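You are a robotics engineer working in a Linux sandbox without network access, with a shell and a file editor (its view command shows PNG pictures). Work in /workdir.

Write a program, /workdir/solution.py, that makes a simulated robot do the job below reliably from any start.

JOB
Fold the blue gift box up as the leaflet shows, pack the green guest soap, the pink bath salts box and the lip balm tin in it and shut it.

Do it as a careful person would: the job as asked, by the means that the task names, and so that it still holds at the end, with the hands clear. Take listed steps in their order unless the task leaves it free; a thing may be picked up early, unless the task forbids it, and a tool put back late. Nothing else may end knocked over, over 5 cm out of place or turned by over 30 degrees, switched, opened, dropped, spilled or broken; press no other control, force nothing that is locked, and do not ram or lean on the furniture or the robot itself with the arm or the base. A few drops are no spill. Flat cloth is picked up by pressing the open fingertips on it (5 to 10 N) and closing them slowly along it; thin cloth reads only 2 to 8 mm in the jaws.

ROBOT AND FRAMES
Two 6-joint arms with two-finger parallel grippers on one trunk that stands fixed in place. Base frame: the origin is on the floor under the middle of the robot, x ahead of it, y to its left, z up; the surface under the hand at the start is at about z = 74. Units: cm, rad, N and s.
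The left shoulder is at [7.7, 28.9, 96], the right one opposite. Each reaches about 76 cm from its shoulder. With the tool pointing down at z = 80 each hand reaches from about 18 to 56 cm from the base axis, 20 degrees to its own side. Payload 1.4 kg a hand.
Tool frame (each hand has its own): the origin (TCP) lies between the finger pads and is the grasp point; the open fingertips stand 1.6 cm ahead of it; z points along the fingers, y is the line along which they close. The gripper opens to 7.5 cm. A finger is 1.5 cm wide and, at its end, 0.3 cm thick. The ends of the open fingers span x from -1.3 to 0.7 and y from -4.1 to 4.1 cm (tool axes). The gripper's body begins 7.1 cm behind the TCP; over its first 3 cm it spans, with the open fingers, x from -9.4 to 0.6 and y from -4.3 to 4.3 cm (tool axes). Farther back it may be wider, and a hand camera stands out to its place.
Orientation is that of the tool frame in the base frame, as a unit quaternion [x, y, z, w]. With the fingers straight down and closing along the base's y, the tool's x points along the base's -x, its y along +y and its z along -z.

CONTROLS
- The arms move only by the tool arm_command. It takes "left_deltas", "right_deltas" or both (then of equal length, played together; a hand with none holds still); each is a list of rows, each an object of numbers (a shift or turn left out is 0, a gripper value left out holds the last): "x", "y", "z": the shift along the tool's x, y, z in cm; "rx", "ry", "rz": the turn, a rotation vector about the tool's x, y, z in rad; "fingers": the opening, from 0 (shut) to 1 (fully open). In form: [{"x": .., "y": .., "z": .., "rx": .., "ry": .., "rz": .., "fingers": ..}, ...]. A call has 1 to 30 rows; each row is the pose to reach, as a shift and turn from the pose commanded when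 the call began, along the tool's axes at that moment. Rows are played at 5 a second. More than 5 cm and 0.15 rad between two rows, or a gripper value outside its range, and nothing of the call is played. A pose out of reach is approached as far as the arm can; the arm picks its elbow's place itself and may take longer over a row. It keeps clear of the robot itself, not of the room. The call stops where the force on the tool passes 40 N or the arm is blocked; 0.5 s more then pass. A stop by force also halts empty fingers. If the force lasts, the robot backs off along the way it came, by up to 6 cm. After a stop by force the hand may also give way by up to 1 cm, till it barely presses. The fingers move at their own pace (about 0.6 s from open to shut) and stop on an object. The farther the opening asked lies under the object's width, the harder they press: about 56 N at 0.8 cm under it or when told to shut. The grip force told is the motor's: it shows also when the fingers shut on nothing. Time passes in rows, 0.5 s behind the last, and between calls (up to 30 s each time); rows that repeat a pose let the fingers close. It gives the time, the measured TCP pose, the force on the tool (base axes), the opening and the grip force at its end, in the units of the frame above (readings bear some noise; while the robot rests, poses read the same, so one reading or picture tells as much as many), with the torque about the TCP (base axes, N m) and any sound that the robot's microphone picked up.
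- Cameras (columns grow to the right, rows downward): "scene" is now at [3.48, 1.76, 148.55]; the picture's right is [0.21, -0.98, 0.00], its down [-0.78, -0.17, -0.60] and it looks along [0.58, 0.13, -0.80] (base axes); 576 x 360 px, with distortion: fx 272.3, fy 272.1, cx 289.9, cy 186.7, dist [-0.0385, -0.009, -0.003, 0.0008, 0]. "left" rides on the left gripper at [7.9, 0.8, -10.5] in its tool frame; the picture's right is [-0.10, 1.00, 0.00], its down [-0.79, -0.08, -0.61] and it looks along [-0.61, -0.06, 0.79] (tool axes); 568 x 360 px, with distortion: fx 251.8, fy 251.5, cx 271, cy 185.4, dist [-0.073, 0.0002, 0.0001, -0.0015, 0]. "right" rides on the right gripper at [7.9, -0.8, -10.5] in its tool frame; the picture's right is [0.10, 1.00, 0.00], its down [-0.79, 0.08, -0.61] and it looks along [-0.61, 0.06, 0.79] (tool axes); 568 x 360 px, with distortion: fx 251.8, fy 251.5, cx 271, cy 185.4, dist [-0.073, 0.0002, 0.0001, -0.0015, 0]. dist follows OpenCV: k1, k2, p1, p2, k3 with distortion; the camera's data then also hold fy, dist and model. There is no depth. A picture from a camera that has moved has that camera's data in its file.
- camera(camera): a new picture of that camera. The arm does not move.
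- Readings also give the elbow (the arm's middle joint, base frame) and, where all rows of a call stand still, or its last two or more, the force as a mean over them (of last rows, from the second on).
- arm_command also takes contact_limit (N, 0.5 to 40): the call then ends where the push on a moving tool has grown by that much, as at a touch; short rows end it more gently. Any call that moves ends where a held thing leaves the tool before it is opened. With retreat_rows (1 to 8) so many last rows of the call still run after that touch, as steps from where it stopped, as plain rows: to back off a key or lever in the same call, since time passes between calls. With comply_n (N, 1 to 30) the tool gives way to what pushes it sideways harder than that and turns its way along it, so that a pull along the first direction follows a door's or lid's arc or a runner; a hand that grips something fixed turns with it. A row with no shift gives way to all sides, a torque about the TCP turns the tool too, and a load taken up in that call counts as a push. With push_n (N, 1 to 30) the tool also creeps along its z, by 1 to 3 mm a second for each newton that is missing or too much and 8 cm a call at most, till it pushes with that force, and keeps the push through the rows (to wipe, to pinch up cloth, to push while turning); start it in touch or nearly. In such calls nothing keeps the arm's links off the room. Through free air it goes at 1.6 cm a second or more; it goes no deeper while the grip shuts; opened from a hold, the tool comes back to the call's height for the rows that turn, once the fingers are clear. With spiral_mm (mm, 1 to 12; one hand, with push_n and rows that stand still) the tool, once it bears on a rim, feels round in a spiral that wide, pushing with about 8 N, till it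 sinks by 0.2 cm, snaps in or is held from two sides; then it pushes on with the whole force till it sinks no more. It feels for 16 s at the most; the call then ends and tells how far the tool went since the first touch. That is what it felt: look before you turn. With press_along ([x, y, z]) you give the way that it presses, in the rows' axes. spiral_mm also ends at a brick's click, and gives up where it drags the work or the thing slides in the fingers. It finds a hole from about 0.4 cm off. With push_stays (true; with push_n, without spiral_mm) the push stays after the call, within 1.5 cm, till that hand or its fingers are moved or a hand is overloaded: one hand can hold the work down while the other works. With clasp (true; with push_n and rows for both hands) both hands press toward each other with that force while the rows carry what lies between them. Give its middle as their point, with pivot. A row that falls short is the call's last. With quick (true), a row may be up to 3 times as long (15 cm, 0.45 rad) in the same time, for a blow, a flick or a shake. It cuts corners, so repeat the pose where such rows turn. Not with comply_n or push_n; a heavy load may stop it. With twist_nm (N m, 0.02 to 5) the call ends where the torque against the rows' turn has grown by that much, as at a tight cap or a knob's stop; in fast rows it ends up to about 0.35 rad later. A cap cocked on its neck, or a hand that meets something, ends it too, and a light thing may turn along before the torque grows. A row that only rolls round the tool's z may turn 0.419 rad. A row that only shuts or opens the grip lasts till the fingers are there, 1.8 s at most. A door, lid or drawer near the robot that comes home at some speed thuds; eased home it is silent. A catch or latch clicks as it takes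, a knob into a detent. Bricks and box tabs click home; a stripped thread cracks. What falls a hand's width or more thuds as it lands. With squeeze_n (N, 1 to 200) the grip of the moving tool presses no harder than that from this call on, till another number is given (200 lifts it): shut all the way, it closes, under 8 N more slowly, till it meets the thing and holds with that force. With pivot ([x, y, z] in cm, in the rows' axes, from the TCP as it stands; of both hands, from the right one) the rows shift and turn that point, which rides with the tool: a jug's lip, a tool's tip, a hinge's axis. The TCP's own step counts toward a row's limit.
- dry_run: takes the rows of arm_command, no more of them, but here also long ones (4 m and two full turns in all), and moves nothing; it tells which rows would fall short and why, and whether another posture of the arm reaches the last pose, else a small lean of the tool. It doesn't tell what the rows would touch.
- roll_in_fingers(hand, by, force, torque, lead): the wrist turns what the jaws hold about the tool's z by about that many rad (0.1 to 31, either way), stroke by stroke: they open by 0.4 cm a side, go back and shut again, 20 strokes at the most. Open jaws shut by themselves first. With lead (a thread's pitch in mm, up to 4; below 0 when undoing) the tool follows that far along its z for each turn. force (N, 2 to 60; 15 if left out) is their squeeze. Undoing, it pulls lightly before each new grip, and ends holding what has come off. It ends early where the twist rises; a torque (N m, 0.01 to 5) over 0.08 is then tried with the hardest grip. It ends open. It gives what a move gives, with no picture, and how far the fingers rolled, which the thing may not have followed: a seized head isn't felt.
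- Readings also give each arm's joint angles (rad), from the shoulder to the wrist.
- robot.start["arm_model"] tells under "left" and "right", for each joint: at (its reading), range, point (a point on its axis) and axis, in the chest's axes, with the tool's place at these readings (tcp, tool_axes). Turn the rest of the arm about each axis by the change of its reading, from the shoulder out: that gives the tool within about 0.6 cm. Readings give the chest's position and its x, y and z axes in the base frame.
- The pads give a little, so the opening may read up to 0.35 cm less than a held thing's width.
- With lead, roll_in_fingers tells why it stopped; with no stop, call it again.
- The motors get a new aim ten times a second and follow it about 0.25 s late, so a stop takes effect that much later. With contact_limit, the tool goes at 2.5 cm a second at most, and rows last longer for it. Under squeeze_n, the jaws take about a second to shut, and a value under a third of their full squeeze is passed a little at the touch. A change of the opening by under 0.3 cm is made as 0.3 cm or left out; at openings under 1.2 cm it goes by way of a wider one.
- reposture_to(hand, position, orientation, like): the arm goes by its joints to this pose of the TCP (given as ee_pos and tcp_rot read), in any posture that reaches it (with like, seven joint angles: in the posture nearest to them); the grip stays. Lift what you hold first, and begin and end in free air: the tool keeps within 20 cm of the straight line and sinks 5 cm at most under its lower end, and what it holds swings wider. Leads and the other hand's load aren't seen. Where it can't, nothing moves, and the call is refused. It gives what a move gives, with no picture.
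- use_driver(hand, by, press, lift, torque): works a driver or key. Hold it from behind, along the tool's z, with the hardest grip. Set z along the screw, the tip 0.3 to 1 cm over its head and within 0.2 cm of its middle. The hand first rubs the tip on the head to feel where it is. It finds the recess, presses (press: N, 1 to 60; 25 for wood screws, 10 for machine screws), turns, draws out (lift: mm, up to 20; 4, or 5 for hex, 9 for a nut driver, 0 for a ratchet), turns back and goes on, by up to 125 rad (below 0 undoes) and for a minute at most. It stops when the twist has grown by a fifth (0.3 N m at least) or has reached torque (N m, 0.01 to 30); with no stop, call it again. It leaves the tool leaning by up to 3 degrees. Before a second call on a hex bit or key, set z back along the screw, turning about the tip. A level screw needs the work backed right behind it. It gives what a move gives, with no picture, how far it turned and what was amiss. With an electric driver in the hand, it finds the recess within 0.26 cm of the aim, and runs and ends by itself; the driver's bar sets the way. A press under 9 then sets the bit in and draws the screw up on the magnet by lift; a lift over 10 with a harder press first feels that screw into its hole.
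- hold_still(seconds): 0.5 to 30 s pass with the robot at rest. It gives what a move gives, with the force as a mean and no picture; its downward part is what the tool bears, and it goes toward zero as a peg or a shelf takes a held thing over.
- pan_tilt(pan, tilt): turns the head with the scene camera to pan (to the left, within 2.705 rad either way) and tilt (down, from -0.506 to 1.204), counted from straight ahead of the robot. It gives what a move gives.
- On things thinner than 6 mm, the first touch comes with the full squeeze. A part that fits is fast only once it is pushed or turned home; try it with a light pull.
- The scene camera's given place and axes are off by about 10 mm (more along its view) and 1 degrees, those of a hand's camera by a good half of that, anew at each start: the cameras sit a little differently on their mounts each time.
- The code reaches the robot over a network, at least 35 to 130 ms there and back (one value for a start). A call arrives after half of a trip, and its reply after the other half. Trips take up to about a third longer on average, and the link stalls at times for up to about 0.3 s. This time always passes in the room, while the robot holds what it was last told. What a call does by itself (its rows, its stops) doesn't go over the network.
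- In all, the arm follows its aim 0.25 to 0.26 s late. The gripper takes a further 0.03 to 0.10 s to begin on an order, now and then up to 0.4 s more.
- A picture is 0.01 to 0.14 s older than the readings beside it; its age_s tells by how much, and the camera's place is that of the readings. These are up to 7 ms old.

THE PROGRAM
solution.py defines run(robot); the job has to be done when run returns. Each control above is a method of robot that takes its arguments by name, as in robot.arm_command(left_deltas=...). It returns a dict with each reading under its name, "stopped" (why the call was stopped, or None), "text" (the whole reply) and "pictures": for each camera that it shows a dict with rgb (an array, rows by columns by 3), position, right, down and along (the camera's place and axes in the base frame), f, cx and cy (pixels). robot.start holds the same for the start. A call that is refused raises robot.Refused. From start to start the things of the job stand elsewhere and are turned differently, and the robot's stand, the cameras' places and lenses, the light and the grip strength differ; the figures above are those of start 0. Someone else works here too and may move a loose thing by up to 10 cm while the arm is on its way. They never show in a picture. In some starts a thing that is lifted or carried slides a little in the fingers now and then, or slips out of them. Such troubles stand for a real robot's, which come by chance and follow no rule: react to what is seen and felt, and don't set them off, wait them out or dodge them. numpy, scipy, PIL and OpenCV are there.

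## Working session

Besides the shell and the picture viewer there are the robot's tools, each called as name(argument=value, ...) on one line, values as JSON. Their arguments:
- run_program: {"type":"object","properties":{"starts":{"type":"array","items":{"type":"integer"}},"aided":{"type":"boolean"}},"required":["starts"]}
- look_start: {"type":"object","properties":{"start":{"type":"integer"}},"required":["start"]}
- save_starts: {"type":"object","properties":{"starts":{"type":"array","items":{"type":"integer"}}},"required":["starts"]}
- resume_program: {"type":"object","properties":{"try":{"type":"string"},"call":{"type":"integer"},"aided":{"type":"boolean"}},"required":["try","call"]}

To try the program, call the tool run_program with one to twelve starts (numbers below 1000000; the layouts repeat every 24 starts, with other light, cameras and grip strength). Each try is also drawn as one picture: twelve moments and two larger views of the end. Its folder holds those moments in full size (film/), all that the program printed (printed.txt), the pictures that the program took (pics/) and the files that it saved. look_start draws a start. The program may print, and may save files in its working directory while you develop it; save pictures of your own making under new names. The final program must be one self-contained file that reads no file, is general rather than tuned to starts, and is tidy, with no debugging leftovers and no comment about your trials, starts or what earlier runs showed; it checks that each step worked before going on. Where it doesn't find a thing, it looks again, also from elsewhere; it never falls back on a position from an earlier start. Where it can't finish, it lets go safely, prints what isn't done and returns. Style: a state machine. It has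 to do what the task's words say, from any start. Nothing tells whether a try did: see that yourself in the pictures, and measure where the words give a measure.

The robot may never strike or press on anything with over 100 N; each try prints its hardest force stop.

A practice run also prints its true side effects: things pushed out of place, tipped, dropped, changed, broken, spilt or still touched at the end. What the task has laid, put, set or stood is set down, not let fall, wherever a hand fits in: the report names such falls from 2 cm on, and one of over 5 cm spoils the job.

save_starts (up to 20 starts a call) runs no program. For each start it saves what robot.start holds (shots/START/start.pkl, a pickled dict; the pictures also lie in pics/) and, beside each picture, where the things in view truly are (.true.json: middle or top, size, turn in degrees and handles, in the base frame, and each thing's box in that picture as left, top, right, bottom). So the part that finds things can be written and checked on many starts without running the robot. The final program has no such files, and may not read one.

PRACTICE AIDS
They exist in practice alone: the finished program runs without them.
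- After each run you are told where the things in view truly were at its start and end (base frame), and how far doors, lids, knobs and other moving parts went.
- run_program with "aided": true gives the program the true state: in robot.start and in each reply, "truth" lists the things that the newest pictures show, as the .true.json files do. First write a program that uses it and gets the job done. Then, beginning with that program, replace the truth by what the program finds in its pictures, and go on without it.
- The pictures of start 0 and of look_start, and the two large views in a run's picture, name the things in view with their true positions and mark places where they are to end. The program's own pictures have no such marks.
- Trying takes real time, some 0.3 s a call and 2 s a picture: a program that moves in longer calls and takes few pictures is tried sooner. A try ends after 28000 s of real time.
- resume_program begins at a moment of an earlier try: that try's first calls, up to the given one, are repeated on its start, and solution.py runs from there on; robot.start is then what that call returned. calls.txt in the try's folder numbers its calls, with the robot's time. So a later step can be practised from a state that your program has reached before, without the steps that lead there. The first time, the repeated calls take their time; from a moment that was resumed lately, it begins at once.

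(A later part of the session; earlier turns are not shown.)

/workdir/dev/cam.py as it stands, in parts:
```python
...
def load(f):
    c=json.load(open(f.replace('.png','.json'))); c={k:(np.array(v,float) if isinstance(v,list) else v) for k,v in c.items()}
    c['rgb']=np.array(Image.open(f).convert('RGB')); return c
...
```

```bash
cd /workdir; cat src/c_fold.py src/x_exp.py
```

```text
# ---------------------------------------------------------------- working on the card


class Worker:
    """One hand at work in the box's frame, mirrored for the left side."""

    def __init__(self, arms, box, hand, side):
        self.arms, self.box, self.hand = arms, box, hand
        self.mirror = np.diag([side, 1.0, 1.0])
        self.flip = np.diag([1.0, side, 1.0])

    def aim(self, point, axes, gap=0.0, finger=0, force=(0, 0, 0), tip=None, bearing=None):
        """The aim that puts a fingertip (finger -1, 1, or 0 for the middle) on the point, pushing with the force."""
        frame = self.box.axes @ self.mirror
        at = self.box.origin + frame @ vec(*point)
        tool = frame @ axes @ self.flip
        place = at - frame @ axes @ (fingertip(axes, gap, finger) if tip is None else tip)
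        return Aim(*under_load(self.hand, place, tool, frame @ vec(*force), at if bearing is None else self.box.origin + frame @ vec(*bearing)), gap)

    def go(self, *aims, step=4.0, **options):
        return self.arms.move({self.hand: list(aims)}, step, **options)

    def where(self, gap=0.0, finger=0, tip=None):
        """Where that fingertip is now."""
        frame = self.box.axes @ self.mirror
        place, tool = self.arms.pose(self.hand)
        axes = frame.T @ tool @ self.flip
        return frame.T @ (place - self.box.origin) + axes @ (fingertip(axes, gap, finger) if tip is None else tip)

    def rise(self, height, gap=None):
        """Straight up till the TCP is that far over the table."""
        now = self.arms.aim[self.hand]
        place, axes = self.arms.pose(self.hand)
        gap = now.gap if gap is None else gap
        self.go(Aim(place + .5 * EZ, axes, now.gap), Aim(vec(*place[:2], max(place[2] + .5, TABLE + height)), axes, gap))

    def hold_down(self, point, axes, force=30):
        x, y = point
        self.go(self.aim((x, y, 11), axes))
        self.go(self.aim((x, y, 1.5), axes), step=2.5)
        self.go(self.aim((x, y, .3), axes), self.aim((x, y, .3), axes, force=(0, 0, -force)), step=1.2)

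    def lift_edge(self, hinge, outward, length, axes, top, push=5.0):
        """Presses a finger pad against a flat panel's edge and carries the edge up on its arc."""
        out = vec(*outward, 0)
        finger = 1 if axes[:, 1] @ out > 0 else -1

        def aim(place, force=(0, 0)):
            return self.aim(vec(*hinge, 0) + place[0] * out + place[1] * EZ, axes, FULL_GAP, finger,
                            force[0] * out + force[1] * EZ)

        def place():
            at = self.where(FULL_GAP, finger) - vec(*hinge, 0)
            return vec(at @ out, at[2])

        start = length + 1.6
        self.go(aim((start, 10)))
        self.go(aim((start, 1.4)), step=3)
        self.go(aim((start, .1), (0, -4)), step=.6)
        floor = place()[1]
        edge = vec(length, floor)
        self.go(aim((start, floor), (0, -2)), aim(edge, (-push, -2)), step=.6)
        for _ in range(4):
            before, edge = edge, vec(place()[0], floor)
            self.go(aim(edge, (-2, -5)), aim(edge, (-push, -3)), aim(edge, (-push, -1.5)), step=.6)
            if abs(place()[0] - edge[0]) < .15:
                break
        edge = place()
        pivot = edge - vec(length, 0)
        note('edge', _, floor, edge - (length, 0))
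        angle = led = 0
        for _ in range(3):
            arc = np.arange(led, led + top - angle + 8, 3)
            self.go(*(aim(pivot + length * unit(a), -push * unit(.8 * a) + unit(a + 90)) for a in arc), step=.7)
            reach, led = place() - pivot, arc[-1]
            angle = np.degrees(np.arctan2(reach[1], reach[0]))
            note('carried', np.linalg.norm(reach) - length, angle)
            if angle > top - 4:
                break
        clear = [pivot + (length + 1.5) * unit(a) for a in (angle, 30)]
        self.go(aim(pivot + length * unit(angle)), *map(aim, clear), step=1.5)
        return pivot

    def sweep(self, centre, zero, quarter, radius, axes, start, top, push, back=70, behind=.3, first_radius=None, last=None, dwell=0):
        """Pushes a panel round its hinge with the shut fingers, from the direction zero toward quarter and beyond."""
        def aim(angle, loaded):
            c, s = unit(angle)
            along, across = c * zero + s * quarter, c * quarter - s * zero
            force = np.interp(angle, (0, 30, 125, 160), (0, .7 * push, push, last or push)) if loaded else 0
            far = np.interp(angle, (start, 50), (first_radius or radius, radius))
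            return self.aim(centre + far * along - behind * across, axes(angle) if callable(axes) else axes, force=force * across)

        self.go(*(aim(a, True) for a in np.linspace(start, top, int(top - start) // 8 + 1)), step=1)
        if dwell: self.arms.last = self.arms.robot.hold_still(seconds=dwell)
        at = self.where() - centre
        note('swept', np.degrees(np.arctan2(at @ quarter, at @ zero)) % 360, np.hypot(at @ quarter, at @ zero))
        self.go(*(aim(a, False) for a in np.linspace(top, back, 7)), step=1.5)

    def fold_over(self, hinge, outward, length, axes, top, push, radius=4.2, back=70, last=None, dwell=0):
        """Slides the shut fingers under a raised edge and folds the panel over."""
        out, centre = vec(*outward, 0), vec(*hinge, .15)
        self.go(self.aim(centre + (length + 1.5) * out + 4 * EZ, axes))
        self.go(self.aim(centre + (length + 1.5) * out + .3 * EZ, axes), self.aim(centre + (length - .8) * out + .3 * EZ, axes),
                step=.8)
        self.sweep(centre, out, EZ, radius, axes, 8, top, push, back, first_radius=length - 1, last=last, dwell=dwell)


def fingertip(axes, gap, finger):
    """Tool coordinates of the end of a finger's pad; of a nodding hand, its lower corner."""
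    return vec(np.clip(-4 * axes[2, 0], -.5, .5), finger * gap / 2, 1.6)


class Box:
    pass


class Job:
    def __init__(self, robot):
        self.robot, self.arms, self.box = robot, Arms(robot), Box()

    def pair(self, side):
        return Worker(self.arms, self.box, HAND[side], side), Worker(self.arms, self.box, HAND[-side], side)

    def park(self, *hands):
        for hand in hands:
            Worker(self.arms, self.box, hand, 1).rise(14)
        self.arms.move({h: [Aim(vec(24, 40 if h == 'left' else -34, 98), attitude(180), 0)] for h in hands})

    def look(self):
        self.park('left', 'right')
        self.robot.pan_tilt(pan=0.2, tilt=1.1)
        self.box.origin, self.box.axes = true_box(self.robot.camera(camera='scene'))
        note('look')

    def back_ear(self, side=1):
        work, help_ = self.pair(side)
        self.see()
        help_.hold_down((-2, 3), attitude(-90, 10, 30), 25) if side > 0 else help_.hold_down((-4, 2), attitude(-90, 3, 20), 21)
        shift = work.lift_edge((9.5, 8.4), (1, 0), 5.5, attitude(-90, 20, -15), 40)[0]
        work.fold_over((9.5 + shift, 8.4), (1, 0), 5.5, attitude(-90, 20, -20), 157, 2.2, 4, dwell=10)
        work.rise(11)
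        note('back ear')

    def tip_base(self):
        work, help_ = self.pair(1)
        help_.rise(6)
        help_.hold_down((-2, -8.2), attitude(180, 20, -10), 25)
        pivot, grip, tcp = vec(0, -5.9, .15), vec(9.7, 8.5, 3.4), vec(0, 0, 0)

        def aim(angle, gap=0.0):
            r = turn(EX, angle)
            return work.aim(pivot + r @ (grip - pivot), r @ attitude(-90, 25), gap, tip=tcp, force=r @ EZ * np.clip(angle / 10 - 1, 0, 3))

        work.go(work.aim(grip + 6 * EZ, attitude(-90, 25), 4.5, tip=tcp))
        work.go(aim(0, 4.5), step=2)
        work.go(aim(0), aim(0))
        note('pinched', self.arms.gap('right'))
        work.go(*(aim(a) for a in range(5, 46, 5)), step=1.5)
        note('tipped', work.where(tip=tcp), self.arms.force('right'))
        work.go(*(aim(a) for a in range(40, 19, -5)), step=1.5)
        help_.rise(9)
        note('let go')
        work.go(*(aim(a) for a in range(15, -1, -5)), step=1.5)
        work.go(aim(0, 4), step=1.5)
        work.rise(11)
        note('tipped back')

    def front_wall(self):
        work, help_ = self.pair(1)
        help_.hold_down((-4, 3), attitude(-90, 0, 35), 25)
        work.fold_over((4, -5.9), (0, -1), 6.25, attitude(0, 20, 15), 155, 4.5, 4.5, back=70, last=9, dwell=20)
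        work.rise(11)
        note('front')

    def see(self):
        self.box.origin, self.box.axes = true_box(self.arms.last)

    def front_ear(self, side=1):
        work, help_ = self.pair(side)
        self.see()
        lean, tcp = turn(EX, 7), vec(0, 0, 0)

        def aim(angle, gap=0.0, up=0.0, twist=None):
            r = lean @ turn(EZ, angle)
            axes = lean @ attitude(180 + (angle if twist is None else twist), 15)
            return work.aim(vec(9.5, -5.9, .15) + r @ vec(3.6, 0, 4.4) + up * EZ, axes, gap, tip=tcp)

        work.go(aim(5, 5.5, 6, 32))
        work.go(aim(5, 5.5, 0, 32), step=2)
        work.go(aim(12, 2, 0, 32), aim(32), aim(32), step=1)
        note('ear pinched', work.where(tip=tcp), self.arms.gap(work.hand))
        work.go(*(aim(a) for a in range(40, 146, 10)), step=1.5)
        self.arms.last = self.robot.hold_still(seconds=10)
        note('ear held', work.where(tip=tcp) - (9.5, -5.9, 0))
        self.robot.camera(camera='scene')
        work.go(*(aim(a) for a in range(135, 84, -10)), step=1.5)
        lean = turn(EX, -1)
        work.go(aim(85), step=1)
        work.go(aim(85, 3), aim(85, 3, 6), step=2)
        note('front ear')

    def inner_wall(self, side=1):
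        work, help_ = self.pair(side)
        self.see()
        shift = work.lift_edge((16.5, 0), (1, 0), 6.4, attitude(-90, 10, -15), 58)[0]
        work.fold_over((16.5 + shift, 0), (1, 0), 6.4, attitude(-90, 10, -20), 170, 3, back=80, dwell=15)
        work.rise(11)
        note('inner')

    def left_side(self):
        self.pair(1)[1].rise(12)
        self.arms.move({'left': [self.pair(-1)[0].aim((20, 4, 14), attitude(-90, 20, -15))]})
        self.back_ear(-1)
        self.front_ear(-1)
        self.inner_wall(-1)

    def back_wall(self):
        work, help_ = self.pair(-1)
        self.see()
        work.rise(12)
        self.pair(1)[0].rise(12)
        pivot, grip, tcp = vec(0, 5.9, .15), vec(9.6, 4.0, 3.1), vec(0, 0, 0)

        def aim(angle, lag, gap=0.0, up=0.0, down=0.0):
            return work.aim(pivot + turn(EX, angle) @ grip + up * EZ, attitude(-90, angle - lag), gap, tip=tcp, force=-down * EZ, bearing=(5, 2, 0))

        def raised(lag):
            z = self.box.axes.T @ self.arms.pose(work.hand)[1][:, 2]
            return np.degrees(np.arctan2(z[1], -z[2])) + lag

        work.go(aim(0, 4, 4.5, 7))
        help_.hold_down((-4, -2), attitude(-90, 15, 12), 20)
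        for start, lag, top in ((0, 4, 58), (26, 32, 85), (41, 45, 100)):
            work.go(aim(start, lag, 4, 3.5))
            work.go(aim(start, lag, 4), step=2)
            work.go(aim(start, lag), aim(start, lag), squeeze_n=200)
            note('pinched', self.arms.gap(work.hand), raised(lag))
            work.go(*(aim(a, lag) for a in np.linspace(start, top, 12)), step=1.5)
            note('raised', raised(lag), self.box.axes.T @ self.arms.force('left'))
            if top > 90:
                break
            self.arms.last = self.robot.hold_still(seconds=10)
            work.go(*(aim(a, lag) for a in np.linspace(top, .5 * top, 6)), step=1.5)
            work.go(aim(.5 * top, lag, 4))
            note('let go')
        top = raised(lag)
        work.go(aim(top - 6, lag), step=1)
        note('back', raised(lag))
        work.go(aim(top - 6, lag, down=18), step=1)
        note('pressed', raised(lag), self.box.axes.T @ self.arms.force('left'))
        help_.rise(14)
        note('held')
        self.robot.camera(camera='scene')

    def clamp(self):
        work, help_ = self.pair(1)
        self.see()
        help_.go(Aim(*self.arms.pose('left'), 0))
        help_.go(Aim(*self.arms.pose('left'), 4))
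        note('left off')
        help_.rise(15)
        help_.go(help_.aim((-17, 0, 14), attitude(-90, 25, 10), 5))
        grip, tcp = vec(9.5, 2, 4.4), vec(0, 0, 0)
        axes = attitude(-90, 40)
        work.go(work.aim(grip + 8 * EZ, axes, 5, tip=tcp))
        work.go(work.aim(grip, axes, 5, tip=tcp), step=2)
        work.go(work.aim(grip, axes, 0, tip=tcp))
        work.go(work.aim(grip, axes, 0, tip=tcp, force=-18 * EZ, bearing=(5, 1, 0)), step=1)
        note('clamped', self.arms.gap('right'))

    def roll_left(self):
        self.roll(-1)

    def roll(self, side=1):
        work, help_ = self.pair(side)
        self.see()
        nod = 22
        finger = 1 if attitude(-90)[0, 1] > 0 else -1
        pivot, grip, tcp = vec(9.83, -.7, .15), vec(5.9, 0, 4.6), vec(0, 0, 0)

        def hook(angle, gap=0.0, up=0.0):
            r = turn(EY, -angle)
            return work.aim(pivot + r @ grip + up * EZ, attitude(-90, nod, 6 + .35 * angle), gap, tip=tcp,
                            force=r @ EZ * min(angle / 5, 2))

        work.go(hook(0, 5, 8))
        work.go(hook(0, 5), step=2)
        work.go(hook(0), hook(0))
        note('hook pinched', self.arms.gap(work.hand))
        work.go(*(hook(a) for a in range(5, 46, 5)), step=1.2)
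        note('outer up', work.where(tip=tcp) - pivot)
        work.go(*(hook(a) for a in range(40, 19, -5)), step=1.2)
        work.go(hook(20, 5), hook(20, 5, 6))
        note('outer')
        work.go(work.aim((19, -.5, 11), attitude(-90, nod, -35)))
        work.fold_over((9.83, -.5), (1, 0), 6.5, attitude(-90, nod, -35), 95, 4, 4.8, back=40, dwell=5)
        note('creased')

        def aim(x, z, tilt, gap, force=(0, 0)):
            return work.aim((9.83 + x, -.5, z), attitude(-90, nod, -tilt), gap, finger, (force[0], 0, force[1]))

        def carry(a, off=0.0, back=0.0, push=0.0, gap=5.5):
            tilt = np.interp(a, (55, 90), (50, 38))
            tip = 4.4 * unit(a) + (.15 + off) * unit(a - 90) + (0, .15) + back * unit(90 - tilt)
            return aim(*tip, tilt, gap, push * unit(a + 90))

        work.go(carry(42, 1.3, 5, gap=0), carry(42, 1.3, 5))
        work.go(carry(42, 1.3), step=1.2)
        note('entered', work.where(5.5, finger))
        for a in (60, 75, 90):
            work.go(*(carry(b, push=np.interp(b, (45, 90), (2, 5))) for b in (a - 10, a - 5, a)), step=.7)
            note('wall', a, work.where(5.5, finger))
        self.robot.camera(camera='scene')
        for tilt, gap, z, down in ((23, 5.5, 4.3, 2), (12, 4.9, 3.7, 4), (0, 4, 2.8, 5), (0, 3, 1.1, 4)):
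            work.go(aim(.15, z, tilt, gap, (-3, -down)), step=.7)
            note('press', tilt, gap, work.where(gap, finger), self.arms.gap(work.hand))
        work.go(aim(.1, 1.1, 0, 0, (0, -2)), aim(.1, 1.1, 0, 0, (0, -2)))
        self.gap = self.arms.gap(work.hand); note('pinch', self.gap, work.where(self.gap, finger))
        work.go(aim(1, 1.5, 0, 3))
        work.rise(14)
        note('rolled')
        if self.gap > 1.2: raise Failed
        self.robot.camera(camera='scene')

    def unclamp(self, side=1):
        work = self.pair(side)[0]
        work.go(Aim(*self.arms.pose(work.hand), 0))
        work.go(Aim(*self.arms.pose(work.hand), 4))
        work.rise(15)

    def grip_wall(self, side):
        work = self.pair(side)[0]
        grip, tcp = vec(6.2, -5.9, 5.2), vec(0, 0, 0)
        axes = attitude(0, 45)
        work.go(work.aim((16, -6, 14), axes, 5, tip=tcp), work.aim(grip + (1, 0, 6), axes, 4, tip=tcp))
        work.go(work.aim(grip, axes, 4, tip=tcp), step=2)
        work.go(work.aim(grip, axes, 0, tip=tcp))
        work.go(work.aim(grip, axes, 0, tip=tcp, force=-12 * EZ, bearing=(5, -4, 0)), step=1)
        note('clamped', self.arms.gap(work.hand))

    def pack(self):
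        self.unclamp()
        self.park('left', 'right')
        work = self.pair(1)[0]
        tcp = vec(0, 0, 0)
        for name, x, tilt in (('tin', .8, 0), ('soap', -3.8, -14), ('salts', 5, 14)):
            r = self.robot.camera(camera='scene')
            self.box.origin, self.box.axes = true_box(r)
            t = [t for t in r['truth'] if name in t['name'] and 'goal' not in t['name']][0]
            at = vec(*t['centre'][:2], t['foot_top_z'][0] + 1.9)
            home = np.degrees(np.arctan2(-30 - at[1], 6 - at[0]))
            heading = home if name == 'tin' else home + (t['yaw'] - home + 90) % 180 - 90
            nod = 20 if name == 'tin' else 30
            axes = attitude(heading, nod)
            at = at - .8 * axes[:, 2] * (1, 1, 0)
            work.go(Aim(at + 12 * EZ, axes, 7.5))
            work.go(Aim(at, axes, 7.5), step=2)
            work.go(Aim(at, axes, 0), squeeze_n=20)
            width = self.arms.gap('right')
            note('gripped', width, self.arms.pose('right')[0] - at)
            work.go(Aim(at + 3 * EZ, axes, 0), Aim(at + 12 * EZ, axes, 0), step=2)
            axes = attitude(-90, nod, tilt)
            goal = vec(x, -2.3 if name == 'tin' else .3, 2.3 + abs(np.sin(np.radians(tilt))) * 2.2)
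            level = attitude(-90, nod + 3)
            work.go(work.aim((max(26, work.where()[0]), -5, 13), level, tip=tcp), work.aim((.5 * x, -2, 12), level, tip=tcp))
            work.go(work.aim(goal, axes, tip=tcp), step=1.5)
            note('down', work.where(tip=tcp), self.arms.force('right'))
            work.go(work.aim(goal, axes, width + 1, tip=tcp))
            work.go(work.aim(goal + (-.1 * x, 0, 2), axes, width + 1, tip=tcp), work.aim((.5 * x, -2, 12), level, width + 1, tip=tcp), step=2, squeeze_n=200)
            note('placed', [(t['name'][:9], t['centre'], t['yaw'], t['tilt']) for t in self.arms.last['truth'] if name in t['name'] and 'goal' not in t['name']])
            self.park('right')

    def wing(self, side=1):
        work, help_ = self.pair(side)
        self.see()
        self.grip_wall(-side)
        hinge, tcp = vec(8.68, 6.2, 13.5), vec(0, 0, 0)

        def aim(angle, gap=0.0, back=0.0):
            axes = attitude(-angle, 44)
            return work.aim(hinge + 4 * vec(*unit(-angle), 0) - back * axes[:, 2], axes, gap, tip=tcp)

        work.go(aim(0, 5, 7))
        work.go(aim(0, 5), step=2)
        work.go(aim(0), aim(0))
        note('wing pinched', self.arms.gap(work.hand))
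        work.go(*(aim(a) for a in range(5, 111, 5)), step=1.5)
        note('twisted', work.where(tip=tcp) - hinge)
        self.arms.last = self.robot.hold_still(seconds=8)
        work.go(*(aim(a) for a in range(105, 59, -5)), step=1.5)
        work.go(aim(60, 4), aim(60, 4, 7), step=2)
        note('wing let go')

        def side_aim(x, y, gap):
            return work.aim((x, y, 14.3), attitude(0, 48), gap)

        work.go(side_aim(15, 5.6, 4.4))
        work.go(side_aim(5.5, 5.6, 4.4), step=1)
        note('wing pushed', work.where(4.4))
        work.go(side_aim(5.5, 6, 0), step=1)
        note('squeezed', self.arms.gap(work.hand))
        work.go(side_aim(5.5, 5.6, 4.4), side_aim(15, 5.6, 4.4), step=2)
        note('wing')
        self.robot.camera(camera='scene')

    def wing_left(self):
        self.unclamp(-1)
        self.pair(-1)[0].go(self.pair(-1)[0].aim((18, -3, 17), attitude(0, 40)))
        self.wing(-1)

    @staticmethod
    def on_lid(lid, tuck, along, x=0.0, off=0.0):
        return vec(x, 6.05, 6.44) + turn(EX, lid) @ (11.49 * EZ + turn(EX, tuck) @ (along * EZ + off * EY))

    def tuck(self):
        work = self.pair(-1)[0]
        self.see()
        tcp = vec(0, 0, 0)

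        def aim(lid, hand, gap=0.0, back=0.0):
            axes = turn(EX, hand) @ attitude(0, 30)
            return work.aim(self.on_lid(lid, hand - lid, 3.8, 3) - back * axes[:, 2], axes, gap, tip=tcp)

        def path(*keys):
            return [aim(*k) for a, b in zip(keys, keys[1:]) for k in np.linspace(a, b, 8)[1:]]

        work.go(work.aim((13, 4, 27), turn(EX, 15) @ attitude(0, 35), 5, tip=tcp), aim(-1, 12, 5, 4.5))
        work.go(aim(-1, 4, 5), step=2)
        work.go(aim(-1, 4), aim(-1, 4))
        note('tuck pinched', self.arms.gap('left'))
        work.go(*path((-1, 4), (-12, 60), (-30, 76)), step=1.5)
        note('tuck bent')
        self.arms.last = self.robot.hold_still(seconds=30)
        work.go(*path((-30, 76), (3, 70)), step=1.5)
        work.go(aim(3, 70, 3), aim(3, 70, 3, 5), work.aim((12, 0, 25), turn(EX, 45) @ attitude(0, 40), 3), step=2)
        note('tuck')
        self.unclamp(1)
        self.park('right')

    def crease(self):
        work = self.pair(-1)[0]
        self.see()
        work.go(work.aim((12, 3, 24), attitude(0, 45, 35)), work.aim((2, 8.5, 23), attitude(0, 42, 15)))

        def aim(lid, along, off=.15, down=0.0):
            return work.aim(self.on_lid(lid, 0, along, 0, off), attitude(0, 42, np.interp(lid, (0, 50), (3, 20))), force=-down * EZ)

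        work.go(aim(0, -1.5, 2), step=2)
        for lid, along in ((10, -2), (25, -2.7), (40, -3.3), (52, -3.8)):
            work.go(aim(lid, along, down=1), step=1)
            note('lid', lid, work.where())
        work.go(aim(20, -3, 1), aim(15, 4, 1), step=2)
        note('lowered')

    def shut(self):
        work, help_ = self.pair(1)[0], self.pair(-1)[0]
        self.see()
        stop = attitude(0, 42, -18)
        help_.go(help_.aim((2, 11, 14), attitude(0, 42, 0)), help_.aim((2, 10, 4), stop))
        help_.go(help_.aim((2, 8.5, .8), stop), help_.aim((2, 6.5, .8), stop), step=1)
        help_.go(help_.aim((2, 6.5, .1), stop, force=-15 * EZ), step=1)
        note('stop', help_.where())

        def at(y, z, lean, gap, push=0.0, down=0.0):
            return work.aim((.5, y, z), attitude(0, 45, lean), gap, 1, force=(0, push, -down))

        def aim(lid, tuck, push, down, slack=0.0, up=0.0):
            front = self.on_lid(lid, tuck, 3.7, 0, .15)
            lean = np.clip(lid + tuck / 2 - 90, -10, 30)
            normal = turn(EX, lid) @ EY
            gap = (self.on_lid(lid, 0, 0, 0, .15) - front) @ normal / (turn(EX, lean) @ EY @ normal)
            return at(front[1], front[2] + up, lean, min(7.5, gap + slack), push, down)

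        work.go(work.aim((16, -2, 23), attitude(0, 40)), aim(22, 62, 0, 0, 2.5, 4))
        for a in ((22, 68, 0, .5, 2.5), (35, 75, 0, 1, .5), (46, 78, 0, 2.5), (53, 85, 1, 3.5), (55, 100, 2, 3), (57, 115, 3, 3), (59, 122, 3.5, 3), (64, 120, 3.5, 3), (69, 116, 3, 3)):
            work.go(aim(*a), step=.7)
            note('shut', a, work.where(self.arms.gap('right'), 1) - self.on_lid(*a[:2], 3.7, 0, .15))
        for a in ((-4.7, 7.1, 15, 4.4, 1.5, 3), (-5.5, 7.2, 8, 4.8, 0, 3), (-7, 7, 0, 5, 0, 4), (-7.5, 6.6, 0, 5, 0, 10)):
            work.go(at(*a), step=.5) or work.go(at(*a), step=.5)
            note('hand over', work.where(a[3], -1))
        self.arms.last = self.robot.hold_still(seconds=3)
        note('held')
        work.go(at(-7.5, 6.6, 0, 5), at(-7.5, 8, 0, 5), step=.5)
        note('eased')
        work.go(at(-8, 15, 10, 7), step=.7)
        note('off')
        self.arms.last = self.robot.hold_still(seconds=30)
        note('later')
        self.robot.camera(camera='scene')

    def end(self):
        note('end')

    STAGES = ['look', 'back_ear', 'tip_base', 'front_wall', 'front_ear', 'inner_wall', 'left_side', 'back_wall', 'roll', 'clamp', 'roll_left',
              'pack', 'wing', 'wing_left', 'tuck', 'crease', 'shut', 'end']
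```

```bash
cd /workdir; cat dev/shim.py dev/runner.py dev/cam.py dev/geo.py m.py chk.sh; ls dev
```

```text
# ---- development only
import pickle as _pk
np.set_printoptions(precision=2, suppress=True, linewidth=200)
_D = dict(calls=0, log=[], arms=None, marks={})
def _short(n):
    n=n.replace('blue gift box ','').replace('right ','R').replace('left ','L')
    for a,b in(('front ear','fe'),('back ear','be'),('outer wall','out'),('wall top','top'),('inner wall','in'),('lid wing','wing'),('front wall','front'),('back wall','back'),('tuck flap','tuck')): n=n.replace(a,b)
    return n
def _angles(r): return {_short(t['name']):t['now'] for t in r.get('truth',[]) if 'now' in t}
def note(*a):
    r=_D.get('last',{}); now=_angles(r); old=_D.setdefault('seen',{})
    ch={k:round(v) for k,v in now.items() if abs(v-old.get(k,0))>2}; old.update({k:now[k] for k in ch})
    b=[(*t['centre'][:2],t['yaw'],t['tilt']) for t in r.get('truth',[]) if t['name']=='blue gift box']
    mv=b if b!=_D.get('b') else ''; _D['b']=b
    print(_D['calls'],*[round(float(x),2) if isinstance(x,(float,np.floating)) else x for x in a],' '.join(f'{k}={v}' for k,v in ch.items()),mv)
class Spy:
    def __init__(s,r): s._r=r; s.start=r.start; s.Refused=r.Refused; _D['last']=r.start; s._keys=set(r.start)
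    def __getattr__(s,n):
        def f(**k):
            r=getattr(s._r,n)(**k); _D['calls']+=1; _D['last']=r
            for key in r:
                if key not in s._keys and 'mean force' not in key and 'joints allow' not in key and key not in('truth','taken','stops so far') and not key.startswith('stopped in'): print(_D['calls'],'  !!',key[:40],str(r[key])[:110])
            if r.get('stopped'): print(_D['calls'],'  STOP',r['stopped'][:200])
            _D['log'].append((_D['calls'],n,{h:tuple(a) for h,a in _D['arms'].aim.items()} if _D['arms'] else None,{k:v for k,v in r.items() if k not in('pictures','text')}))
            return r
        return f
def _save(): _pk.dump((_D['log'],_D['marks']),open('log.pkl','wb'))
def true_box(r):
    t=[t for t in r['truth'] if t['name']=='blue gift box'][0]
    return vec(t['centre'][0],t['centre'][1],TABLE),turn(EZ,t['yaw'])


def run(robot):
    robot = Spy(robot); job = Job(robot); _D['arms'] = job.arms
    first = 0
    if RESUME:
        first, _D['calls'], aims, state = _pk.loads(RESUME)
        job.arms.aim = {h: Aim(*a[0]) for h, a in aims.items()}; job.arms.sent = {h: Aim(*a[1]) for h, a in aims.items()}
        job.box.__dict__.update(state.pop('box')); job.__dict__.update(state)
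    try:
        for i, name in list(enumerate(STAGES or job.STAGES))[first:]:
            state = {k: v for k, v in job.__dict__.items() if isinstance(v, (int, float, str, list, dict, set, np.ndarray))}; state['box'] = dict(job.box.__dict__)
            _D['marks'][i] = _pk.dumps((i, _D['calls'], {h: (tuple(a), tuple(job.arms.sent[h])) for h, a in job.arms.aim.items()}, state))
            print('##', i, name, 'call', _D['calls'])
            getattr(job, name)()
    finally:
        _save()
import numpy as np, json, cv2
from PIL import Image
def load(f):
    c=json.load(open(f.replace('.png','.json'))); c={k:(np.array(v,float) if isinstance(v,list) else v) for k,v in c.items()}
    c['rgb']=np.array(Image.open(f).convert('RGB')); return c
def proj(c,P):
    Q=(np.asarray(P,float)-c['position'])@np.array([c['right'],c['down'],c['along']]).T
    z=np.maximum(Q[...,2],1e-3); x=Q[...,0]/z; y=Q[...,1]/z; k1,k2,p1,p2,k3=c['dist']; r=np.minimum(x*x+y*y,2.5); s=1+k1*r+k2*r*r+k3*r**3
    return np.stack([c['f']*(x*s+2*p1*x*y+p2*(r+2*x*x))+c['cx'],c['fy']*(y*s+p1*(r+2*y*y)+2*p2*x*y)+c['cy']],-1)
def rect(c,org,yaw,xr,yr,s,z=74.3):
    X,Y=np.meshgrid(np.arange(xr[0],xr[1],1/s),np.arange(yr[1],yr[0],-1/s)); a=np.radians(yaw)
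    P=np.stack([org[0]+X*np.cos(a)-Y*np.sin(a),org[1]+X*np.sin(a)+Y*np.cos(a),0*X+z],-1)
    u=proj(c,P).astype(np.float32); return cv2.remap(c['rgb'],u[...,0],u[...,1],cv2.INTER_CUBIC)
"""Offline geometry: convex parts of the hands, panels of the box, distances, drawing."""
import sys; sys.path.insert(0,'/workdir/dev')
from lib1 import *
from scipy.spatial import ConvexHull
def cbox(x,y,z): return np.array([[a,b,c] for a in x for b in y for c in z],float)
def cyl(a,b,r,n=10):
    a,b=np.array(a,float),np.array(b,float); d=(b-a)/np.linalg.norm(b-a); u=np.cross(d,[.3,.5,.8]); u/=np.linalg.norm(u); v=np.cross(d,u)
    return np.array([p+r*(np.cos(t)*u+np.sin(t)*v) for p in(a,b) for t in np.arange(n)*2*np.pi/n])
def hand_parts(h,gap):
    g=gap/2; P={}
    for s in(1,-1):
        P['tip%d'%s]=np.r_[cbox((-.55,.6),(s*g,s*(g+.3)),(1.6,)),cbox((-2.4,.6),(s*g,s*(g+.65)),(-.4,))]
        P['fin%d'%s]=np.r_[cbox((-2.4,.6),(s*g,s*(g+.65)),(-.4,)),cbox((-6.6,.6),(s*g,s*(g+2.0)),(-4.6,)),[[-1.5,s*(g+2.9),-4.8]]]
        P['root%d'%s]=np.r_[cbox((-6.6,.6),(s*g,s*(g+2.0)),(-4.6,)),cbox((-9.2,.6),(s*g,s*(g+1.6)),(-6.4,-7.1)),[[-1.5,s*(g+2.9),-4.8]]]
    P['body']=cbox((-9.4,.6),(-4.3,4.3),(-7.1,-9.3))
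    P['motor']=cyl((-4.4,0,-9.3),(-4.4,0,-19.5),3.0)
    c=.8 if h=='left' else -.8
    P['boom']=cyl((-2,0,-12),(8,c,-12),.6,4)
    P['cam']=cbox((7.2,10),(c-1.3,c+1.3),(-10.3,-13.2))
    return P
def arm_parts(h,p,R,gap):
    P={k:v@R.T+p for k,v in hand_parts(h,gap).items()}
    q=ik(h,p,R)
    if q is not None:
        _,_,J,A=fk(h,q)
        P['j6']=cyl(J[4]+A[4]*(3 if h=='left' else -3),J[4]+A[4]*(8.5 if h=='left' else -8.5),3.0)
        P['j5']=cyl(J[3]-A[3]*3.8,J[3]+A[3]*3.8,3.2)
        P['fore']=cyl(J[2]+(0,0,3),J[3],3.3); P['upper']=cyl(J[1],J[2],3.8)
    return P
def mirror(P): return [(-x,y) for x,y in P][::-1]
def flipy(P): return [(x,-y) for x,y in P][::-1]
EAR=[(9.5,-12.0),(12.6,-11.7),(15.0,-10.3),(15.0,-6.3),(9.5,-6.15)]
WING=[(8.68,12.5),(10.5,13.3),(12.3,14.9),(14.05,17.5),(14.05,21.2),(8.68,23.1)]
rect=lambda a,b,c,d:[(a,c),(b,c),(b,d),(a,d)]
PAN={'base':(None,None,None,rect(-9.83,9.83,-5.9,5.9)),
 'front':('base',(0,-5.9),(-1,0),rect(-9.5,9.5,-12.15,-5.9)),'back':('base',(0,5.9),(1,0),rect(-9.5,9.5,5.9,12.19)),
 'lid':('back',(0,12.19),(1,0),rect(-8.68,8.68,12.19,23.68)),
 'tuck':('lid',(0,23.68),(1,0),[(-8.2,23.68),(8.2,23.68),(8.2,27.6),(7.6,28.9),(6.4,29.4),(-6.4,29.4),(-7.6,28.9),(-8.2,27.6)])}
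for n,s in(('R',1),('L',-1)):
    f=(lambda P:P) if s>0 else mirror
    PAN[n+'fe']=('front',(9.5*s,0),(0,-s),f(EAR)); PAN[n+'be']=('back',(9.5*s,0),(0,-s),f(flipy(EAR)))
    PAN[n+'out']=('base',(9.83*s,0),(0,-s),f(rect(9.83,16.13,-6,6))); PAN[n+'top']=(n+'out',(16.13*s,0),(0,-s),f(rect(16.13,16.79,-5.7,5.7)))
    PAN[n+'in']=(n+'top',(16.79*s,0),(0,-s),f([(16.79,-5.6),(22.9,-5.3),(22.9,5.3),(16.79,5.6)])); PAN[n+'wing']=('lid',(8.68*s,0),(0,-s),f(WING))
def panels(ang,c=V(0,0,0),RB=np.eye(3)):
    T={};out={}
    for k,(par,piv,ax,poly) in PAN.items():
        if par is None: T[k]=(RB,c)
        else:
            R=Rot.from_rotvec(np.radians(ang.get(k,0))*V(*ax,0)).as_matrix(); o=V(*piv,.15); Rp,tp=T[par]; T[k]=(Rp@R,tp+Rp@(o-R@o))
        out[k]=np.array([[x,y,z] for z in(0,.3) for x,y in poly])@T[k][0].T+T[k][1]
    return out
def dist(A,B):
    """distance between convex sets (Gilbert); 0 when they meet"""
    v=A[0]-B[0]
    for i in range(200):
        w=A[np.argmin(A@v)]-B[np.argmax(B@v)]; n=np.linalg.norm(v)
        if n<.02: return 0.
        if n-w@v/n<.02: break
        d=w-v; v=v+d*np.clip(-v@d/(d@d),0,1)
    return max(0.,float(w@v/n))
def nearest(P,Q,skip=lambda a,b:False,far=6):
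    best=(far,None,None); S=lambda X:{k:(v.mean(0),np.linalg.norm(v-v.mean(0),axis=1).max()) for k,v in X.items()}; sp,sq=S(P),S(Q)
    for a in P:
        for b in Q:
            if skip(a,b) or np.linalg.norm(sp[a][0]-sq[b][0])-sp[a][1]-sq[b][1]>best[0]: continue
            d=dist(P[a],Q[b])
            if d<best[0]: best=(round(d,1),a,b)
    return best
def wire(im,parts,pr,col):
    for v in parts.values():
        H=ConvexHull(v); u=pr(v)
        for i,(t,nb) in enumerate(zip(H.simplices,H.neighbors)):
            for k in range(3):
                if H.equations[i,:3]@H.equations[nb[k],:3]<.98:
                    a,b=t[(k+1)%3],t[(k+2)%3]; cv2.line(im,tuple(np.clip(u[a]*16,-1e6,1e6).astype(int)),tuple(np.clip(u[b]*16,-1e6,1e6).astype(int)),col,1,cv2.LINE_AA,4)
#!/usr/bin/env python3
# montage: m.py run cols scale names...  (names: numbers or 'all'); hand pictures are turned upright
import sys,glob,os
from PIL import Image,ImageDraw
run=sorted(glob.glob(f'/workdir/runs/{int(sys.argv[1]):03d}_*'))[0]; cols=int(sys.argv[2]); sc=float(sys.argv[3])
fs=[f for f in sorted(glob.glob(run+'/pics/*.png')) if not os.path.basename(f).startswith('000')]
a=sys.argv[4:]
crop=None
for x in a:
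    if x.startswith('crop='): crop=tuple(map(int,x[5:].split(',')))
a=[x for x in a if not x.startswith('crop=')]
if a and a[0] in('scene','left','right'): fs=[f for f in fs if a[0] in os.path.basename(f)]; a=a[1:]
if a and ':' in a[0]: fs=eval('fs['+a[0]+']')
elif a: fs=[fs[int(x)] for x in a]
w,h=(576,360) if not crop else (crop[2]-crop[0],crop[3]-crop[1])
w,h=int(w*sc),int(h*sc)
M=Image.new('RGB',(w*cols,h*((len(fs)+cols-1)//cols)))
for i,f in enumerate(fs):
    im=Image.open(f).convert('RGB')
    if 'scene' not in f: im=im.rotate(180)
    if crop: im=im.crop(crop)
    im=im.resize((int(im.width*sc),int(im.height*sc)),Image.BICUBIC); ImageDraw.Draw(im).text((3,3),os.path.basename(f)[:-4],fill='red')
    M.paste(im,(w*(i%cols),h*(i//cols)))
M.save('/tmp/m.png'); print(len(fs),M.size)
#!/bin/bash
python3 /workdir/dev/fake.py "$@" 2>&1 | grep -oE "## [0-9]+ [a-z_]+ call [0-9]+|call [0-9]+ (joint|hands).*|.*Error.*|.*line [0-9]+, in.*" | tr '\n' ';' | cut -c1-3000; echo
cam.py
fake.py
ff.py
fitk.py
geo.py
kin.py
lib0.py
lib1.py
near.py
runner.py
shim.py
tr.py
```

View /workdir/start0/pics/000_scene.png

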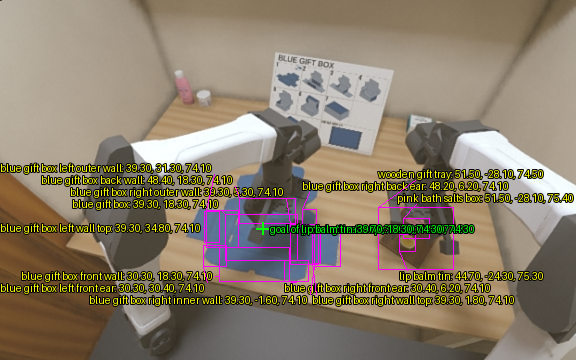

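```bash
cd /workdir; ls shots/0 shots/0/pics; python3 - <<'E'
import json,glob
t=json.load(open(glob.glob('shots/0/pics/*scene.true.json')[0]))
t=t if isinstance(t,list) else t.get('things',t)
for x in t:
    if 'now' not in x: print(x)
import pickle
s=pickle.load(open('shots/0/start.pkl','rb'))
print(s.keys()); print({k:(v if k!='rgb' else v.shape) for k,v in s['pictures']['scene'].items()})
E
python3 - <<'E'
from PIL import Image,ImageDraw
import glob
M=Image.new('RGB',(4*480,6*300))
for i in range(24):
    im=Image.open(glob.glob(f'/workdir/shots/{i}/pics/*scene.png')[0]).convert('RGB').resize((480,300)); ImageDraw.Draw(im).text((3,3),str(i),fill='red'); M.paste(im,(480*(i%4),300*(i//4)))
M.save('/tmp/all.png')
E
```

```text
shots/0:
pics
start.pkl

shots/0/pics:
000_left.json
000_left.png
000_left.true.json
000_right.json
000_right.png
000_right.true.json
000_scene.json
000_scene.png
000_scene.true.json
{'name': 'blue gift box', 'centre': [39.3, 18.3, 74.1], 'size': [19.6, 11.8, 0.3], 'yaw': -90.0, 'tilt': 0, 'foot_top_z': [74.0, 74.3], 'box': [225, 214, 297, 260]}
{'name': 'green guest soap', 'centre': [58.3, -31.9, 75.4], 'size': [7.0, 4.5, 2.0], 'yaw': -119.0, 'tilt': 0, 'foot_top_z': [74.4, 76.4]}
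{'name': 'blue gift box inside', 'top': [39.7, 18.3, 74.3], 'size': [15.2, 9.1], 'yaw': -90.0}
{'name': 'pink bath salts box', 'centre': [51.5, -28.1, 75.4], 'size': [7.5, 4.0, 2.0], 'yaw': -119.0, 'tilt': 0, 'foot_top_z': [74.4, 76.4], 'box': [403, 218, 429, 238]}
{'name': 'lip balm tin', 'centre': [44.7, -24.3, 75.3], 'size': [4.3, 4.3, 1.9], 'yaw': -119.0, 'tilt': 0, 'foot_top_z': [74.4, 76.3], 'box': [399, 234, 415, 251]}
{'name': 'wooden gift tray', 'centre': [51.5, -28.1, 74.5], 'size': [13.0, 25.0, 1.1], 'yaw': -119.0, 'tilt': 0, 'foot_top_z': [74.0, 75.1], 'box': [378, 207, 453, 269]}
dict_keys(['stopped', 'text', 'time_s', 'left_ee_pos', 'left_tcp_rot', 'left_wrist_force', 'left_ft_torque', 'left_finger_gap', 'left_gripper_force', 'left_joint angles', 'left_elbow', 'right_ee_pos', 'right_tcp_rot', 'right_wrist_force', 'right_ft_torque', 'right_finger_gap', 'right_gripper_force', 'right_joint angles', 'right_elbow', 'chest position', 'chest axes', 'head pan, tilt', 'pictures', 'arm_model'])
{'position': array([  3.48,   1.76, 148.55]), 'right': array([ 0.2132, -0.977 ,  0.    ]), 'down': array([-0.7847, -0.1712, -0.5958]), 'along': array([ 0.5821,  0.127 , -0.8031]), 'f': 272.3, 'cx': 289.9, 'cy': 186.7, 'fy': 272.1, 'dist': array([-0.0385, -0.009 , -0.003 ,  0.0008,  0.    ]), 'model': 'radial', 'age_s': 0.035, 'rgb': (360, 576, 3)}
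```

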